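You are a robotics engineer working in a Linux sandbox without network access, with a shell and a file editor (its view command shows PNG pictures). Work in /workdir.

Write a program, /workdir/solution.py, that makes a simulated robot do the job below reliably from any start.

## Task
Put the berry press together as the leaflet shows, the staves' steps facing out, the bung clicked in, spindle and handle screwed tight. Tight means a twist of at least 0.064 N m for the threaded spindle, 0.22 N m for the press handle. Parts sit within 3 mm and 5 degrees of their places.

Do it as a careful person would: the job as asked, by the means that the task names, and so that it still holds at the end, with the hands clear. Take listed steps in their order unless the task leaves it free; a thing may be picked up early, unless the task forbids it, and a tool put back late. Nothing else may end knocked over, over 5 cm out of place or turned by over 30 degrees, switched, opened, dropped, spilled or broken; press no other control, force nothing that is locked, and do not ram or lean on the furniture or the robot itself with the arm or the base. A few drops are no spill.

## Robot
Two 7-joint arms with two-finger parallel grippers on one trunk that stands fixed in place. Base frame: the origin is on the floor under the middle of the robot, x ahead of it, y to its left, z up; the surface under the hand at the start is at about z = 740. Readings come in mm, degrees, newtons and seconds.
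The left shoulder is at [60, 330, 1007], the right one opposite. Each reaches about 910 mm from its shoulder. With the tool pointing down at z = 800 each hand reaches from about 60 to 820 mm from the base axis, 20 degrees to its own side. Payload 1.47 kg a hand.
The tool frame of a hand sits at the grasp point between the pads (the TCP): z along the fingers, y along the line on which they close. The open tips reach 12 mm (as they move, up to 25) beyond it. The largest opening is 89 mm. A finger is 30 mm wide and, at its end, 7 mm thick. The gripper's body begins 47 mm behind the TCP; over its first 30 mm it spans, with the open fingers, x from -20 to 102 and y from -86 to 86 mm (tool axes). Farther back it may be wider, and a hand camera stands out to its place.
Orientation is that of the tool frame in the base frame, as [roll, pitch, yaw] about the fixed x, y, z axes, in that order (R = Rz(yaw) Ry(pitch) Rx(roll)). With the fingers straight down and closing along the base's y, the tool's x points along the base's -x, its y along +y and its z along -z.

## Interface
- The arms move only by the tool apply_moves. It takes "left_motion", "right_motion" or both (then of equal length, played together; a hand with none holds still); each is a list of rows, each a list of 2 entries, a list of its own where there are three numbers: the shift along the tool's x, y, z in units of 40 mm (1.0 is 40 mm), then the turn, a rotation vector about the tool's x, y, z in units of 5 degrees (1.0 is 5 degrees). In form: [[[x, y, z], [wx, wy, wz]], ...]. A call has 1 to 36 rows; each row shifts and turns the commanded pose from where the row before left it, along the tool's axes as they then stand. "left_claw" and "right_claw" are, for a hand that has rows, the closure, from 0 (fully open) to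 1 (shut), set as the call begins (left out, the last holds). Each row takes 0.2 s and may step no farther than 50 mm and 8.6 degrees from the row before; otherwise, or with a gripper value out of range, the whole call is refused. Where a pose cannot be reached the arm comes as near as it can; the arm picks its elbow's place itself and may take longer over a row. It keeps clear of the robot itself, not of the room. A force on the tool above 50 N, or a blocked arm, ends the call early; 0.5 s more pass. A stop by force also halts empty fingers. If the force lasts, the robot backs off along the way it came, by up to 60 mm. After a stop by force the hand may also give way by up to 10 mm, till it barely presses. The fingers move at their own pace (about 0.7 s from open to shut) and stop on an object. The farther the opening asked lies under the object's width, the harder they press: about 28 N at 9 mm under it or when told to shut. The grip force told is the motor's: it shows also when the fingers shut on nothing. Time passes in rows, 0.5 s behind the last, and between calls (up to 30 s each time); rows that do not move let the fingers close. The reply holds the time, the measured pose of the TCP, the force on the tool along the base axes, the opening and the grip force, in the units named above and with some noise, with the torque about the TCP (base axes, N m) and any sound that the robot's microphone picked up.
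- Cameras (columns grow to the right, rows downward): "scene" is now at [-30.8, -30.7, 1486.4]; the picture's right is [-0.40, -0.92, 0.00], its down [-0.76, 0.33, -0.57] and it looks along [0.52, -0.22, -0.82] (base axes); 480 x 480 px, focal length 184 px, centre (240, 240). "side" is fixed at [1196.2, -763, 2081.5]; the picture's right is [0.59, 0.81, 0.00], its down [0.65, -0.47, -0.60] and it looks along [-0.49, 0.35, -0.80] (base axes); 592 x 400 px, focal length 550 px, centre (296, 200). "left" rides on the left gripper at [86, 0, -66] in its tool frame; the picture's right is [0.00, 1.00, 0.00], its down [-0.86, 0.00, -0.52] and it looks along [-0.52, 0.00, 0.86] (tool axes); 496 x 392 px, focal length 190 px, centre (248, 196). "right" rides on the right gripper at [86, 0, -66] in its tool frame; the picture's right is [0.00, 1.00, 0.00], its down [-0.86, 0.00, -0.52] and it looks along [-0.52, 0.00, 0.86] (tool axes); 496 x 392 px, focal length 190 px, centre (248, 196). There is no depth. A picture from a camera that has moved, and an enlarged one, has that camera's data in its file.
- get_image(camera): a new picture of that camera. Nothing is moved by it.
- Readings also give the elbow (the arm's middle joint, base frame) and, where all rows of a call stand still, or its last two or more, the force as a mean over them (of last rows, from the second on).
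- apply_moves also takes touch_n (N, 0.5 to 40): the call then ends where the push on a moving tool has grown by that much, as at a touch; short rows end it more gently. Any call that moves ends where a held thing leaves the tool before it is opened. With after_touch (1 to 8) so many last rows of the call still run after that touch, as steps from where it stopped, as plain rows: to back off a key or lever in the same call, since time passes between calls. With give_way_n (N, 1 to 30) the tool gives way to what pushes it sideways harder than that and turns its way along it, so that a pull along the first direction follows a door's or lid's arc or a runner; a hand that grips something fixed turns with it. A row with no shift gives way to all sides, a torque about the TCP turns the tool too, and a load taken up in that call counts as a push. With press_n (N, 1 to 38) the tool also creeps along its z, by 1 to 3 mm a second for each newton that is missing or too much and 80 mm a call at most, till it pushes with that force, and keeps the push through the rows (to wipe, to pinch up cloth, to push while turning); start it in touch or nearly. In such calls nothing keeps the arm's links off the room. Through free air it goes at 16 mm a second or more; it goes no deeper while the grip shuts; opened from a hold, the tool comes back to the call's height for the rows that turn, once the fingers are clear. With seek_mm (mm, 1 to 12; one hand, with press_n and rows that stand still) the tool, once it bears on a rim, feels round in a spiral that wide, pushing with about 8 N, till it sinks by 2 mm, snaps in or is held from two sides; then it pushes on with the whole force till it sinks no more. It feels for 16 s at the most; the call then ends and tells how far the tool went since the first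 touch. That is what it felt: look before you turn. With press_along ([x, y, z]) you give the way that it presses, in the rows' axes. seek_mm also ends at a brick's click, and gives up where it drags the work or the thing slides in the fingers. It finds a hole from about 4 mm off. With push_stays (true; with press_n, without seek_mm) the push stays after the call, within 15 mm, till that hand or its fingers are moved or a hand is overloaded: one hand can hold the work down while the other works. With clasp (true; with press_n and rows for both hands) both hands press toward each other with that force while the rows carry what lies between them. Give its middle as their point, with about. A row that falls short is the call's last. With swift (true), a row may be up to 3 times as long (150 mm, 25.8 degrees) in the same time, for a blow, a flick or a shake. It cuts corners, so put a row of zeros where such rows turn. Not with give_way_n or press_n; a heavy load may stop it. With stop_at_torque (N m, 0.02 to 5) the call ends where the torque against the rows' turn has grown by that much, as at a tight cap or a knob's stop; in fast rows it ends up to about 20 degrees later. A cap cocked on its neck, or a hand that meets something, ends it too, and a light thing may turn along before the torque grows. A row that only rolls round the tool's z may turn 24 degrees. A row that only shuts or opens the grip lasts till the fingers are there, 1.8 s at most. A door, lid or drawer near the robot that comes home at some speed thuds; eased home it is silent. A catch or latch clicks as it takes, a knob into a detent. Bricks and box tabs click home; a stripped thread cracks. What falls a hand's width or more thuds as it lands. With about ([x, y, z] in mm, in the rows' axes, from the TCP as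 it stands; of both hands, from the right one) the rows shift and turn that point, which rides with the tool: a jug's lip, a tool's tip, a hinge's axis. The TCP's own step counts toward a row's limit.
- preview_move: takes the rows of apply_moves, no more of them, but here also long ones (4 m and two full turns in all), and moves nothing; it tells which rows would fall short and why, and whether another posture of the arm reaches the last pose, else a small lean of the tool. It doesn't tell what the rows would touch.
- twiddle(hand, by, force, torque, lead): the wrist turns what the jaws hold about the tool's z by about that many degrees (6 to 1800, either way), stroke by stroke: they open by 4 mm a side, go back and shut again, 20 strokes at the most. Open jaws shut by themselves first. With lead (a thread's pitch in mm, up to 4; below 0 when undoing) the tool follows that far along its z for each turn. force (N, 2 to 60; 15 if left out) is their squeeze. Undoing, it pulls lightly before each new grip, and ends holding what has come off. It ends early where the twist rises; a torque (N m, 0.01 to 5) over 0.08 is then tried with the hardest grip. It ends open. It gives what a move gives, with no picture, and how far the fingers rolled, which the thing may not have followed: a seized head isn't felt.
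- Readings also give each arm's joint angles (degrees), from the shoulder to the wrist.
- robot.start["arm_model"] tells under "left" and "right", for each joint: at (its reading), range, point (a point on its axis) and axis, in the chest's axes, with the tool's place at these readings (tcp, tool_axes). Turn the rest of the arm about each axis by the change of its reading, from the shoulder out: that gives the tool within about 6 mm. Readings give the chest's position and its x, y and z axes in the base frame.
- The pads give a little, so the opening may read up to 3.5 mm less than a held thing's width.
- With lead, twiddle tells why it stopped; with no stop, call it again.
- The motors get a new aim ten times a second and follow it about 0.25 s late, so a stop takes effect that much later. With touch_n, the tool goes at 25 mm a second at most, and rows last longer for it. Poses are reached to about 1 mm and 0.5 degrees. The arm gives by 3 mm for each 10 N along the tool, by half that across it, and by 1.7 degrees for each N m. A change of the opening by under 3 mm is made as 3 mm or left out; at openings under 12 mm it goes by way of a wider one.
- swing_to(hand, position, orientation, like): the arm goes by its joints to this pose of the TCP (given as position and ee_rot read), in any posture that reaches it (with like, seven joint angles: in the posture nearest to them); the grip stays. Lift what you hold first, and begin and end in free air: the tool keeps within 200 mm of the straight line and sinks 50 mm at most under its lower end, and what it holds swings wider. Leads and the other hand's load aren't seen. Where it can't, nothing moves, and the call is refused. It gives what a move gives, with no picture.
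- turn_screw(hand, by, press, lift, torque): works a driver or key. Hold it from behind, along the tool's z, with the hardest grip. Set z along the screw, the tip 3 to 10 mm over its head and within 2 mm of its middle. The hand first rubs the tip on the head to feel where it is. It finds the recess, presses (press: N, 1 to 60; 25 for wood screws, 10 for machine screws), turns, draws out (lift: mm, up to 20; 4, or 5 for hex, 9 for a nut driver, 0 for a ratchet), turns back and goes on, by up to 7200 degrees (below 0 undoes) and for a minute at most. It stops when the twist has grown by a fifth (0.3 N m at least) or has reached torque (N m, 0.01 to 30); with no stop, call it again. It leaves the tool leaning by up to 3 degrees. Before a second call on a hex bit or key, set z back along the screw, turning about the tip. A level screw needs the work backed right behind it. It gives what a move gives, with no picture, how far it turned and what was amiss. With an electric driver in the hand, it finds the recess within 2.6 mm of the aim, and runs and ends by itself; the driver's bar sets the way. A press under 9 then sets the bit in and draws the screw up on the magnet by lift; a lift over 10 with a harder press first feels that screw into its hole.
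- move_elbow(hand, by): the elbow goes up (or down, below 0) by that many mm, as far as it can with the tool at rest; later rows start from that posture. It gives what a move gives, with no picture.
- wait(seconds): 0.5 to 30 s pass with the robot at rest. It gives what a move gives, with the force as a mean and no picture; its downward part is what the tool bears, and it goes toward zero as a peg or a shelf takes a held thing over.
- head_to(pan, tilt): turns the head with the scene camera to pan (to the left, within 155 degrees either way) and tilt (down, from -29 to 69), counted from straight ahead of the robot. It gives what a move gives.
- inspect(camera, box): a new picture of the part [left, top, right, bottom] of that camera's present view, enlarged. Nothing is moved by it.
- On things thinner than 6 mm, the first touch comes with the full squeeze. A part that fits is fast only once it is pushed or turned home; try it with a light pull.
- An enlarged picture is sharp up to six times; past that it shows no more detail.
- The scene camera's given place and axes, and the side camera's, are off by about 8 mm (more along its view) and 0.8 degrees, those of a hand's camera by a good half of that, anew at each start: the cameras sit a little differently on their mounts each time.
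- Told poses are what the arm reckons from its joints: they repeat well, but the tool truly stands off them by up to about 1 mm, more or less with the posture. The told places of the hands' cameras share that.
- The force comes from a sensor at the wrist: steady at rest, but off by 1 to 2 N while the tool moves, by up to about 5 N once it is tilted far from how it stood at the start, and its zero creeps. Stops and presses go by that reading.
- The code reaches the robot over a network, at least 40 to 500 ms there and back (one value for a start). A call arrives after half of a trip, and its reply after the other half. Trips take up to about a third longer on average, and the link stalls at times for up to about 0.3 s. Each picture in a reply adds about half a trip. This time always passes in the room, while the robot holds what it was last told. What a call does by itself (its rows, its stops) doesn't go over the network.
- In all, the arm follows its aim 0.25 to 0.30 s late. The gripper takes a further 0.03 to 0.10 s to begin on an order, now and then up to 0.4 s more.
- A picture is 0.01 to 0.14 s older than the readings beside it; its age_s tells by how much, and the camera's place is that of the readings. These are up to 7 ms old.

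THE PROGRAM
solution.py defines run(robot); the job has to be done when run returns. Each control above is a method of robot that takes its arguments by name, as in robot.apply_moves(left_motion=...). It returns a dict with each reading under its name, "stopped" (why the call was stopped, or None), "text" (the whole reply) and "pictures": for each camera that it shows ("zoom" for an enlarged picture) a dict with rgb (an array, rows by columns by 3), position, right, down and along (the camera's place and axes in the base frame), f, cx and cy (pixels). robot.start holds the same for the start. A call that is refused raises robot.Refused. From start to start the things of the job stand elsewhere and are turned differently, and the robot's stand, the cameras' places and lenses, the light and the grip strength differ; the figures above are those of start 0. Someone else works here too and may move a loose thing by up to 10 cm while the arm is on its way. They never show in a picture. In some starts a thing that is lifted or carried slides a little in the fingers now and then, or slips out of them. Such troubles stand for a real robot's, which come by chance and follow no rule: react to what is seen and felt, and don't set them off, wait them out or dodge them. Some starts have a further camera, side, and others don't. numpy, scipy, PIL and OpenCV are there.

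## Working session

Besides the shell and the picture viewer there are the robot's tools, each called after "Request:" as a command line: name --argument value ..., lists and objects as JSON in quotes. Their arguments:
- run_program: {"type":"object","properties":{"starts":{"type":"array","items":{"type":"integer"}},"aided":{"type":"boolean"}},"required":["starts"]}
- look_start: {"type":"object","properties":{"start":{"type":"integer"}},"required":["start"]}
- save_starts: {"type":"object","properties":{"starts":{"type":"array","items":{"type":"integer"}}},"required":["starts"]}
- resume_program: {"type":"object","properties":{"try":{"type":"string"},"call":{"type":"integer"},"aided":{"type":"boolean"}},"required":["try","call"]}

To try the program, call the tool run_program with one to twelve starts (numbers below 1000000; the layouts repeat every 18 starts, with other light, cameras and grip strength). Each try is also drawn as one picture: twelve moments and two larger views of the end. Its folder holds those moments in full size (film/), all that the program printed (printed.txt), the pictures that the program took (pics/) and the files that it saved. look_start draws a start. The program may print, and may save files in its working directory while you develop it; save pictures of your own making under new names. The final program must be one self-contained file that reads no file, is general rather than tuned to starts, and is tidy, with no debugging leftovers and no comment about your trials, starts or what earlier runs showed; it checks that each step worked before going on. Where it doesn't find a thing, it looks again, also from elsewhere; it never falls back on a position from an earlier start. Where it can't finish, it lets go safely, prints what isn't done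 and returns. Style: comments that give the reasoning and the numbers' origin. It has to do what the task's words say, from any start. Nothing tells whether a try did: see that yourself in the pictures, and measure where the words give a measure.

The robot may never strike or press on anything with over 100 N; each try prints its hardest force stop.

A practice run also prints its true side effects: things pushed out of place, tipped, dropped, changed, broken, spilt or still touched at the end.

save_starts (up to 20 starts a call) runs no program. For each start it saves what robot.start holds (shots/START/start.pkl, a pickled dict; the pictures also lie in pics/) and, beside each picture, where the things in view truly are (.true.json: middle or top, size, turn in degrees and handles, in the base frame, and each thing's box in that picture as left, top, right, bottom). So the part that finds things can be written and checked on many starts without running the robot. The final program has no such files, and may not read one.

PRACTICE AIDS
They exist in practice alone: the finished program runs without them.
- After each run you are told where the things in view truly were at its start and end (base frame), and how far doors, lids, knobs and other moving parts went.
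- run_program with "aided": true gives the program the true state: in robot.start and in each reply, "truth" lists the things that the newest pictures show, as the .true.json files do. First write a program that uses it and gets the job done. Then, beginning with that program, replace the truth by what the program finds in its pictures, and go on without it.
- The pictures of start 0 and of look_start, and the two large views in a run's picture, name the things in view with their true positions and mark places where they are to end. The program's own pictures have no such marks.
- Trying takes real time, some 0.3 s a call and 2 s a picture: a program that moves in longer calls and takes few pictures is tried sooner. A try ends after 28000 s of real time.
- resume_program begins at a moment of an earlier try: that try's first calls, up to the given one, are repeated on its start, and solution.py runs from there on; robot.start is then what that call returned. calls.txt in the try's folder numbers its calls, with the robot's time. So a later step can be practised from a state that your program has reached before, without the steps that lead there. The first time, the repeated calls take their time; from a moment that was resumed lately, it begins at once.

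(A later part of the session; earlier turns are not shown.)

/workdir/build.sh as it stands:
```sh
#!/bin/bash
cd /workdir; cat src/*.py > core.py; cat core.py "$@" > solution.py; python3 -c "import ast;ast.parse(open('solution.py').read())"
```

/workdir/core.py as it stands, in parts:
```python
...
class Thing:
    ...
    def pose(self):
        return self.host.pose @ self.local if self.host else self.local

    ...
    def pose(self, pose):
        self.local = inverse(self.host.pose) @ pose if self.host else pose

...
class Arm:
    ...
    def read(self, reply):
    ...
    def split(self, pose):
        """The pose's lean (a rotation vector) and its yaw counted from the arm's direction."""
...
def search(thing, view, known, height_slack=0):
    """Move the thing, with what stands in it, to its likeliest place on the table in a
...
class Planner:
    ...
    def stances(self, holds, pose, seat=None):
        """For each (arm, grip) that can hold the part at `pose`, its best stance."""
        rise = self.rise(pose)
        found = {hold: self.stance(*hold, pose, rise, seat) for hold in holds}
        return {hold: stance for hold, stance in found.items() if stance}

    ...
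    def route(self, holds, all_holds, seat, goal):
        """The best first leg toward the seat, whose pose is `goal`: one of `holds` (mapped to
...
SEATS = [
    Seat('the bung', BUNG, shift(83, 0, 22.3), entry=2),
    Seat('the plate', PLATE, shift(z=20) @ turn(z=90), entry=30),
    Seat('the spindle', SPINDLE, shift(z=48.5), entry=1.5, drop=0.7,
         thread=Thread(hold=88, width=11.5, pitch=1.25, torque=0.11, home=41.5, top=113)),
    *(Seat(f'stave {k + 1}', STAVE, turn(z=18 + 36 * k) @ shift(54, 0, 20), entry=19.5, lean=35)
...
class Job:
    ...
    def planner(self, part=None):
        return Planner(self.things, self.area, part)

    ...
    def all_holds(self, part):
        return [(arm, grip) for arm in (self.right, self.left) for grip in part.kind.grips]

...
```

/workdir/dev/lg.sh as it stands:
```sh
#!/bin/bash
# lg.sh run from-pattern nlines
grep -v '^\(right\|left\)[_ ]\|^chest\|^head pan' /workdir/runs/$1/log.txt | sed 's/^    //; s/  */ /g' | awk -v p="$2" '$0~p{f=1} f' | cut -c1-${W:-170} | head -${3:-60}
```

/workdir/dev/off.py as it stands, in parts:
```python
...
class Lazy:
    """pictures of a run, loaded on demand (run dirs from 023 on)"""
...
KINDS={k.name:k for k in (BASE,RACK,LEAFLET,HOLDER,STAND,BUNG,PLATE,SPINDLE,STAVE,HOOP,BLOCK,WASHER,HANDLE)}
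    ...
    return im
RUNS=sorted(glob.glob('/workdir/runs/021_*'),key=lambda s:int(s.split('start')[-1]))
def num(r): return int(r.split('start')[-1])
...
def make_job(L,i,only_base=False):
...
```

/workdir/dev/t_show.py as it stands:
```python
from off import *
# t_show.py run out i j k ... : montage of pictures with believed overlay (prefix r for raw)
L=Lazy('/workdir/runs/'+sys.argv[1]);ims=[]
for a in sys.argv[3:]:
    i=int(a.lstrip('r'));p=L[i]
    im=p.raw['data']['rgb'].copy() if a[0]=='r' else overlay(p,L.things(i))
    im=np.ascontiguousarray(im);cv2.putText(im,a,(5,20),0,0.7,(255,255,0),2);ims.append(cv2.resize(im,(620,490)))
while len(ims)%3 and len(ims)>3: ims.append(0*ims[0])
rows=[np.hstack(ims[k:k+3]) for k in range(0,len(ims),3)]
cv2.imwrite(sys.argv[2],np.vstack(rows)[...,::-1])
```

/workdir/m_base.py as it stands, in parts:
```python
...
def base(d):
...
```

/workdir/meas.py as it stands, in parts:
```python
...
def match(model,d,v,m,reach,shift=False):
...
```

```bash
cd /workdir; ./build.sh; cd dev; cat > t_way.py <<'E'
from off import *
# t_way.py run pic kind x y z seat: plan for the part of that kind nearest x y z as believed at that picture
run,i,K=sys.argv[1],int(sys.argv[2]),KINDS[sys.argv[3]]
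L=Lazy('/workdir/runs/'+run);job=make_job(L,i);xyz=np.array([float(x) for x in sys.argv[4:7]])
part=min((t for t in job.things if t.kind is K),key=lambda t:np.linalg.norm(t.middle-xyz));print(part.middle,part.pose)
st=job.planner(part).stances(job.all_holds(part),part.pose);print('stances',[(a.side,K.grips.index(g),round(s.cost,1)) for (a,g),s in st.items()])
seat=SEATS[int(sys.argv[7])]
t0=time.time();leg=job.planner(part).route({h:s.cost for h,s in st.items()},job.all_holds(part),seat,job.base.pose@seat.pose)
print('leg',leg and (K.grips.index(leg.grip),leg.cost,leg.part_pose),time.time()-t0)
E
python3 t_way.py 032_start237 141 block 284 24 755 14; python3 t_way.py 032_start236 157 block 478 -114 755 14; grep -n "" ../runs/032_start239/calls.txt | sed -n 52,80p | cut -d: -f2- | tr '\n' ';'
```

```text
[284.13  23.99 754.85] [[  0.57  -0.     0.82 270.29]
 [  0.82   0.    -0.57  33.69]
 [  0.     1.     0.   754.85]
 [  0.     0.     0.     1.  ]]
stances [('right', 15, np.float64(2.8)), ('right', 17, np.float64(2.4)), ('right', 18, np.float64(5.4)), ('right', 19, np.float64(5.4)), ('right', 20, np.float64(8.4)), ('right', 21, np.float64(8.4)), ('right', 22, np.float64(2.5)), ('right', 23, np.float64(5.5)), ('right', 24, np.float64(5.5)), ('right', 25, np.float64(8.5)), ('right', 26, np.float64(8.5)), ('right', 37, np.float64(2.8)), ('right', 39, np.float64(2.4)), ('right', 40, np.float64(5.4)), ('right', 41, np.float64(5.4)), ('right', 42, np.float64(8.4)), ('right', 43, np.float64(8.4)), ('right', 44, np.float64(2.5)), ('right', 45, np.float64(5.5)), ('right', 46, np.float64(5.5)), ('right', 47, np.float64(8.5)), ('right', 48, np.float64(8.5)), ('left', 22, np.float64(2.1)), ('left', 23, np.float64(5.1)), ('left', 24, np.float64(5.1)), ('left', 25, np.float64(9.6)),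 ('left', 26, np.float64(8.1)), ('left', 44, np.float64(2.1)), ('left', 45, np.float64(5.1)), ('left', 46, np.float64(5.1)), ('left', 47, np.float64(9.6)), ('left', 48, np.float64(8.1))]
leg None 15.125051021575928
[ 477.95 -114.19  754.85] [[   0.2    -0.      0.98  461.4 ]
 [   0.98    0.     -0.2  -110.76]
 [   0.      1.      0.    754.85]
 [   0.      0.      0.      1.  ]]
stances [('right', 17, np.float64(7.1)), ('right', 19, np.float64(10.0)), ('right', 21, np.float64(12.8)), ('right', 25, np.float64(8.4)), ('right', 39, np.float64(7.1)), ('right', 41, np.float64(10.0)), ('right', 43, np.float64(12.8)), ('right', 47, np.float64(8.4)), ('left', 17, np.float64(7.6)), ('left', 19, np.float64(10.6)), ('left', 21, np.float64(13.4)), ('left', 25, np.float64(8.3)), ('left', 39, np.float64(7.6)), ('left', 41, np.float64(10.6)), ('left', 43, np.float64(13.4)), ('left', 47, np.float64(8.3))]
leg None 12.502087116241455
52 88.8 s preview_move;53 93.0 s apply_moves;54 93.1 s inspect;55 93.2 s preview_move;56 95.8 s apply_moves;57 95.9 s inspect;58 96.1 s preview_move;59 99.6 s apply_moves;60 99.7 s inspect;61 99.8 s preview_move;62 105.8 s apply_moves;63 105.9 s inspect;64 107.9 s move_elbow;65 108.0 s preview_move;66 112.3 s apply_moves;67 112.3 s inspect;68 113.2 s apply_moves;69 119.2 s apply_moves;70 120.0 s apply_moves;71 120.8 s apply_moves;72 121.6 s apply_moves;73 122.4 s apply_moves;74 123.2 s apply_moves;75 124.4 s apply_moves;76 126.2 s apply_moves;77 127.3 s apply_moves;78 127.6 s preview_move;79 127.6 s preview_move;80 131.9 s apply_moves;
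```

```bash
cd /workdir; python3 - <<'E'
import glob,re
for f in sorted(glob.glob('runs/02[36]_*/log.txt')+glob.glob('runs/032_*/log.txt')):
    L=open(f).read().splitlines();picks=sum('gripped' in l for l in L);out=[];inj=False;last='';k=0
    for i,l in enumerate(L):
        if 'gripped' in l: k+=1
        if 'INJECT' in l: inj=True
        if re.search(r'\] lost ',l):
            if not inj:
                nm=next((x for x in L[i:i+15] if 'Setback' in x),'')
                out.append((k,re.sub(r'.*: the (\w+) has.*',r'\1',nm),last,re.search(r'\[[^\]]*\] ',l[12:]).group(0)))
            inj=False
        m=re.match(r'\s+\[\d+\] (\w+)',l)
        if m and m.group(1) not in('no','swung'): last=m.group(1)
    print(f.split('/')[1],picks,out)
E
```

```text
023_start109 26 [(21, 'handle', 'insert', '[ 457.6 -249.1 1024.8] '), (22, 'handle', 'gripped', '[ 454.5 -247.1  956.2] '), (23, 'handle', 'gripped', '[ 453.6 -248.4  955.2] '), (24, 'handle', 'gripped', '[ 452.9 -248.5  953.8] '), (25, 'handle', 'gripped', '[ 452.3 -247.6  955. ] '), (26, 'handle', 'gripped', '[ 454.  -248.2  955.3] ')]
023_start110 6 [(4, 'spindle', 'insert', '[ 557.  -249.7 1007.9] '), (5, 'spindle', 'gripped', '[ 558.5 -251.2  986.3] ')]
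023_start111 11 [(1, 'bung', 'deliver', '[ 338.5 -215.1  919.6] '), (6, 'spindle', 'insert', '[ 506.8 -250.5 1010.3] '), (7, 'spindle', 'gripped', '[ 507.7 -251.7  991.9] '), (8, 'spindle', 'gripped', '[ 507.4 -248.2  991.3] '), (9, 'spindle', 'gripped', '[ 507.6 -251.3  990.8] '), (10, 'spindle', 'gripped', '[ 509.1 -252.5  999.5] '), (11, 'spindle', 'gripped', '[ 502.  -246.4  990.4] ')]
023_start112 32 [(27, 'handle', 'insert', '[ 506.5 -147.2 1023.3] '), (28, 'handle', 'gripped', '[ 506.5 -149.3  957.1] '), (29, 'handle', 'gripped', '[ 505.9 -149.1  956. ] '), (30, 'handle', 'gripped', '[ 503.8 -145.5  957.1] '), (31, 'handle', 'gripped', '[ 503.3 -147.7  955.9] '), (32, 'handle', 'gripped', '[ 502.6 -145.7  956.8] ')]
023_start113 22 [(15, 'hoop', 'gripped', '[ 563.2 -448.   901.9] '), (16, 'hoop', 'deliver', '[ 560.2 -444.1  938.6] ')]
023_start114 11 [(4, 'plate', 'gripped', '[ 520.1 -337.9  918.9] '), (6, 'spindle', 'insert', '[ 606.1 -149.9 1020.4] '), (7, 'spindle', 'gripped', '[ 606.4 -149.9  940.4] '), (8, 'spindle', 'gripped', '[ 608.2 -149.4  990.8] '), (9, 'spindle', 'gripped', '[ 608.3 -150.8  994.9] '), (10, 'spindle', 'gripped', '[ 608.1 -149.8 1000.6] '), (11, 'spindle', 'gripped', '[ 608.7 -149.7  998.9] ')]
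023_start115 35 [(30, 'handle', 'insert', '[ 506.7 -148.  1029.3] '), (31, 'handle', 'gripped', '[ 504.8 -148.6  956.2] '), (32, 'handle', 'gripped', '[ 504.9 -149.1  955.3] '), (33, 'handle', 'gripped', '[ 504.2 -149.1  955.1] '), (34, 'handle', 'gripped', '[ 504.7 -148.   956.6] '), (35, 'handle', 'gripped', '[ 503.4 -149.9  955.6] ')]
023_start118 20 []
023_start119 27 [(1, 'bung', 'held', '[376.6 -71.  787. ] ')]
023_start120 11 [(6, 'spindle', 'insert', '[ 556.4 -199.6 1018.5] '), (7, 'spindle', 'gripped', '[ 557.9 -200.7  994.3] '), (8, 'spindle', 'gripped', '[ 558.  -199.8  991.3] '), (9, 'spindle', 'gripped', '[ 558.  -201.5  998.9] '), (10, 'spindle', 'gripped', '[ 558.7 -200.1  993.8] '), (11, 'spindle', 'gripped', '[ 558.2 -202.2  997.9] ')]
023_start121 6 [(1, 'bung', 'held', '[597.4   6.8 822.6] ')]
023_start122 8 [(5, 'plate', 'pushed', '[ 455.  -198.3  819.8] '), (8, 'stave', 'gripped', '[510.6   4.5 972.6] ')]
026_start216 22 []
026_start217 21 []
026_start218 25 [(23, 'washer', 'deliver', '[ 433.9 -434.7  936.6] ')]
026_start219 23 []
026_start220 28 []
026_start221 21 []
026_start222 32 []
026_start223 1 []
026_start224 25 []
026_start225 26 []
026_start226 16 [(4, 'plate', 'deliver', '[ 398.  -429.3  919.3] '), (12, 'stave', 'deliver', '[ 510.  -266.5 1024.3] ')]
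026_start227 24 []
032_start228 32 []
032_start229 28 [(7, 'stave', 'deliver', '[ 470.9 -155.7 1024.2] '), (8, 'stave', 'deliver', '[579.8 -43.2 932.5] '), (21, 'block', 'deliver', '[ 456.5 -198.5  963.4] ')]
032_start230 5 []
032_start231 43 [(18, 'stave', 'lifted', '[439.6 155.2 989.1] '), (27, 'stave', 'deliver', '[442.7 148.2 987. ] '), (29, 'stave', 'held', '[441.9 146.7 860. ] '), (30, 'stave', 'deliver', '[376.2 110.3 976.9] '), (35, 'hoop', 'lifted', '[ 568.3 -267.1  798.1] ')]
032_start232 34 []
032_start233 22 []
032_start234 21 []
032_start235 26 []
032_start236 23 []
032_start237 20 []
032_start238 4 [(1, 'bung', 'deliver', '[324.5 148.  919. ] ')]
032_start239 5 []
```

```bash
cd /workdir; grep -n "INJECT\|Setback\|SKIP\|Giving" runs/032_start235/log.txt | cut -c1-150 | head -30; grep -n "INJECT\|Setback\|SKIP\|Giving" runs/032_start238/log.txt | cut -c1-150 | tail -12; W=200 dev/lg.sh 032_start235 'INJECT.*stave' 400 | grep -v "no prev\|swung" | grep -B3 -A12 -m1 "\[1[5-7].\] fallen"
```

```text
69:    [30] INJECT insert plate [ 454.36 -249.86  806.6 ]
78:Setback in fitting the plate: the plate has slipped out of the fingers.
90:    [50] INJECT descend plate [ 454.6  -248.76  876.66]
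98:Setback in fitting the plate: the plate has slipped out of the fingers.
150:    [81] INJECT descend stave [ 403.8  -265.63  858.57]
158:Setback in fitting stave 1: the stave has slipped out of the fingers.
208:    [114] INJECT fly stave [ 471.59 -227.39  963.91]
216:Setback in fitting stave 4: the stave has slipped out of the fingers.
312:    [158] INJECT descend stave [ 423.68 -205.39  913.73]
320:Setback in fitting stave 9: the stave has slipped out of the fingers.
346:Setback in fitting stave 9: there is no way to get the stave to its seat.
378:Setback in fitting stave 10: there is no way to get the stave to its seat.
461:    [236] INJECT descend block [ 455.22 -249.23  920.66]
469:Setback in fitting the lower block: the block has slipped out of the fingers.
478:Setback in fitting the lower block: the right hand met something on its way down.
479:Setback in fitting the lower block: there is no way to get the block to its seat.
480:Setback in fitting the lower block: there is no way to get the block to its seat.
481:Setback in fitting the lower block: there is no way to get the block to its seat.
499:Setback in fitting the lower block: there is no way to get the block to its seat.
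509:Setback in fitting the lower block: there is no way to get the block to its seat.
510:Giving up: fitting the lower block did not succeed. Not done: the lower block, the upper block, the washer, the handle.
175:Setback in fitting the bung: the fingers did not get the bung.
200:Setback in fitting the bung: the bung is not where it was.
201:SKIPPED fitting the bung did not succeed
208:    [137] INJECT fly plate [ 459.26 -239.53  892.5 ]
216:Setback in fitting the plate: the plate has slipped out of the fingers.
241:Setback in fitting the plate: there is no way to get the plate to its seat.
261:Setback in fitting the plate: there is no way to get the plate to its seat.
304:Setback in fitting the plate: there is no way to get the plate to its seat.
348:Setback in fitting the plate: there is no way to get the plate to its seat.
393:Setback in fitting the plate: there is no way to get the plate to its seat.
436:Setback in fitting the plate: there is no way to get the plate to its seat.
437:Giving up: fitting the plate did not succeed. Not done: the plate, the spindle, stave 1, stave 2, stave 3, stave 4, stave 5, stave 6, stave 7, sta
[170] lookalike stave [0.66, 0.55, 0.56, 0.63]
[175] lookalike stave [0.31, 0.19, 0.25, 0.28]
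[175] lookalike stave [0.41, 0.35, 0.31, 0.33]
[175] fallen [ 423.68 -205.79 913.73] 0.34 [ 441.69 -173.66 803.68] [-0.64 -0.12 -0.76] -39.77
[175] lookalike stave [0.64, 0.61, 0.57, 0.57]
[175] fallen [ 423.68 -205.79 740. ] 0.53 [ 468.65 -265.85 847.1 ] [-0.12 -0.18 -0.98] -1.0
[175] lookalike stave [0.64, 0.58, 0.56, 0.61]
[175] fallen [ 231.68 -205.79 740. ] 0.53 [ 198.21 -301.73 757.43] [-0.25 0.9 -0.36] -7.79
[175] lookalike stave [0.49, 0.35, 0.33, 0.38]
[175] fallen [ 423.68 -397.79 740. ] 0.4 [ 397.62 -324.3 794.82] [ 0.18 -0.55 -0.81] -9.27
[175] lookalike stave [0.62, 0.53, 0.49, 0.52]
[175] fallen [423.68 -13.79 740. ] 0.55 [434.24 -20.26 787.21] [ 0.03 0.9 -0.43] -3.56
[175] lookalike stave [0.61, 0.58, 0.54, 0.53]
[175] fallen [ 615.68 -205.79 740. ] 0.38 [ 653.13 -244.93 789.88] [ 0.27 0.03 -0.96] -3.31
[175] lookalike stave [0.69, 0.63, 0.61, 0.67]
[175] fallen [ 231.68 -397.79 740. ] 0.55 [ 203.78 -395.03 765.15] [-0.33 0.82 -0.46] -5.08
```

```bash
cd /workdir; W=200 dev/lg.sh 032_start239 'INJECT.*spindle' 12;  W=200 dev/lg.sh 032_start238 'INJECT.*plate' 30 | grep -v "no prev\|swung" | grep -v bung | head -12; grep "find plate" runs/032_start238/log.txt | head -2 | cut -c1-200; cd dev; python3 t_show.py 032_start229 /tmp/a.png r178 r180 r182; python3 t_show.py 032_start230 /tmp/b.png r80 r82 r84;  python3 t_show.py 032_start235 /tmp/c.png r171 r173 r175; python3 -c "
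import cv2,numpy as np
cv2.imwrite('/tmp/m.png',np.vstack([cv2.imread('/tmp/%s.png'%k) for k in 'abc']))"
```

```text
[54] INJECT fly spindle [ 503.99 -382.21 928.42]
[54] lost 0.0 [ 506.6 -326.9 1066.2] idth: 0.0
Setback in fitting the spindle: the spindle has slipped out of the fingers.
[66] lookalike spindle [0.69]
[71] lookalike spindle [0.35, 0.24]
Traceback (most recent call last):
 File "solution.py", line 2389, in run
try: _run(robot)
 ~~~~^^^^^^^
 File "solution.py", line 2309, in run
job.persist(f'fitting {to_do[0].name}', lambda: job.advance(to_do[0]))
~~~~~~~~~~~^^^^^^^^^^^^^^^^^^^^^^^^^^^^^^^^^^^^^^^^^^^^^^^^^^^^^^^^^^^
[137] INJECT fly plate [ 459.26 -239.53 892.5 ]
[137] lost 0.0 [ 467.9 -222. 998.9] dth: 0.0
Setback in fitting the plate: the plate has slipped out of the fingers.
[154] lookalike plate [0.83]
[154] fallen [ 468.26 -222.22 891.8 ] 0.74 [ 369.02 -312.11 755.99] [ 0. -0. -1.] -1.03
[154] find plate [0.26, 0.35, 0.74] [ 369.02 -312.11 757.02] [ 0. -0. -1.] [ 0.79 0.62 -0. ]
[159] fallen [305.84 153.46 892.59] 0.18 [253.19 182.59 755.99] [ 0.26 0.55 -0.79] -3.47
[159] fallen [305.84 153.46 740. ] 0.44 [225.31 188.33 757.38] [-0.88 -0.04 0.48] 3.48
[159] fallen [305.84 -38.54 740. ] 0.29 [ 263.7 -124.72 755.2 ] [-0.21 -0.75 -0.63] -2.82
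[159] fallen [497.84 153.46 740. ] 0.24 [505.72 242.06 753.68] [ 0.05 0.87 -0.49] -2.6
[159] fallen [497.84 -38.54 740. ] 0.21 [ 494.24 -103.68 788.86] [ 0.84 -0.35 0.41] -4.44
[159] fallen [497.84 345.46 740. ] 0.36 [505.97 281.52 753.85] [-0.1 -0.76 0.64] -20.52
    [17] find plate [0.0, 0.76] [ 412.26 -329.65  757.  ] [0. 0. 1.] [-0.47  0.88  0.  ]
    [154] find plate [0.26, 0.35, 0.74] [ 369.02 -312.11  757.02] [ 0. -0. -1.] [ 0.79  0.62 -0.  ]
```

View /tmp/m.png

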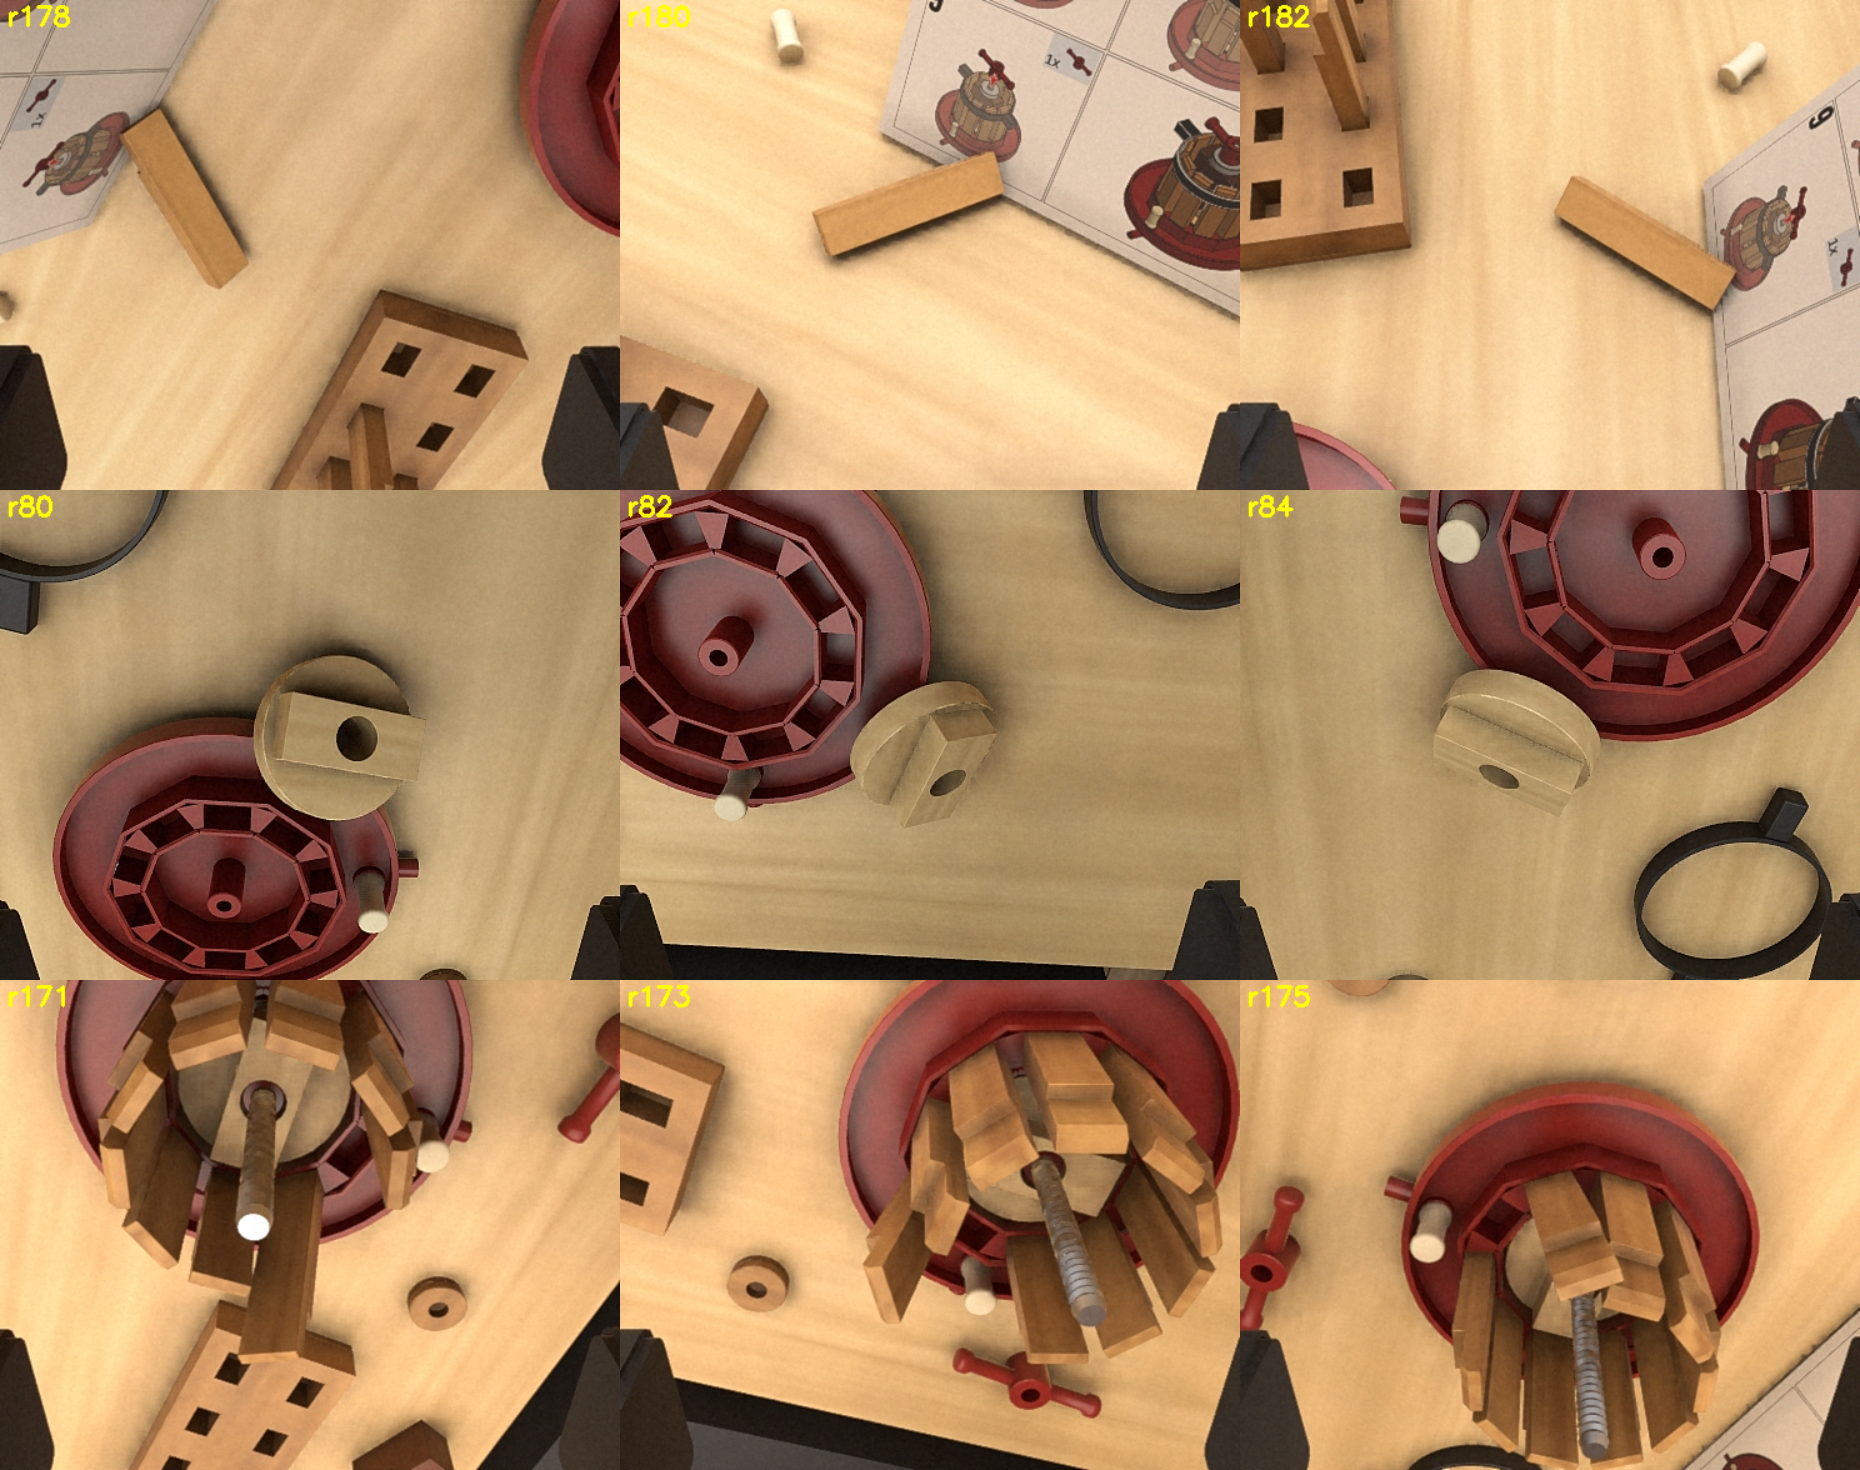

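```bash
cd /workdir; cat dev/ed.py; cp -r src dev/src_032; W=200 dev/lg.sh 032_start235 'INJECT descend block' 14 | grep -v "no prev\|swung"
```

```text
A='/workdir/src/a_geometry.py';B='/workdir/src/b_parts.py';C='/workdir/src/c_arm.py';D='/workdir/src/d_vision.py';E='/workdir/src/e_plan.py';F='/workdir/src/f_job.py'
def sub(f,a,b,n=1):
    s=open(f).read(); assert a in s,(f,a); open(f,'w').write(s.replace(a,b) if n==0 else s.replace(a,b,n))
def cut(f,a,b,new):
    s=open(f).read(); i=s.index(a); j=s.index(b,i) if b else len(s); open(f,'w').write(s[:i]+new+s[j:])
[236] INJECT descend block [ 455.22 -249.23 920.66]
[236] lost 0.0 [ 454.7 -250.4 1035.6] dth: 0.0
Setback in fitting the lower block: the block has slipped out of the fingers.
[253] lookalike block [0.4]
[253] fallen [ 455.16 -249.53 920.36] 0.31 [ 434.58 -221.06 884.11] [-0.18 0.94 0.28] -2.19
[253] find block [0.31, 0.72, 0.73, 0.34, 0.14, 0.31] [ 455.38 -249.97 810.26] [-0. -0. 1.] [-1. -0.1 -0. ]
[253] pick block [ 455.38 -249.97 810.26] right grip 5 cost 6.55 2.96 direct yaw [ 0.07 -0.05 0. ] 174.12
[254] sight 0.75 [ 0.27 -0.04 0. ] 0.4
[254] touch [0.28 0.45 2.12] [-0.9 -0.3 -0.2]
[254] touch [0.68 0.55 2.32] [-0.7 -0.7 -0.5]
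Setback in fitting the lower block: the right hand met something on its way down.
Setback in fitting the lower block: there is no way to get the block to its seat.
Setback in fitting the lower block: there is no way to get the block to its seat.
```

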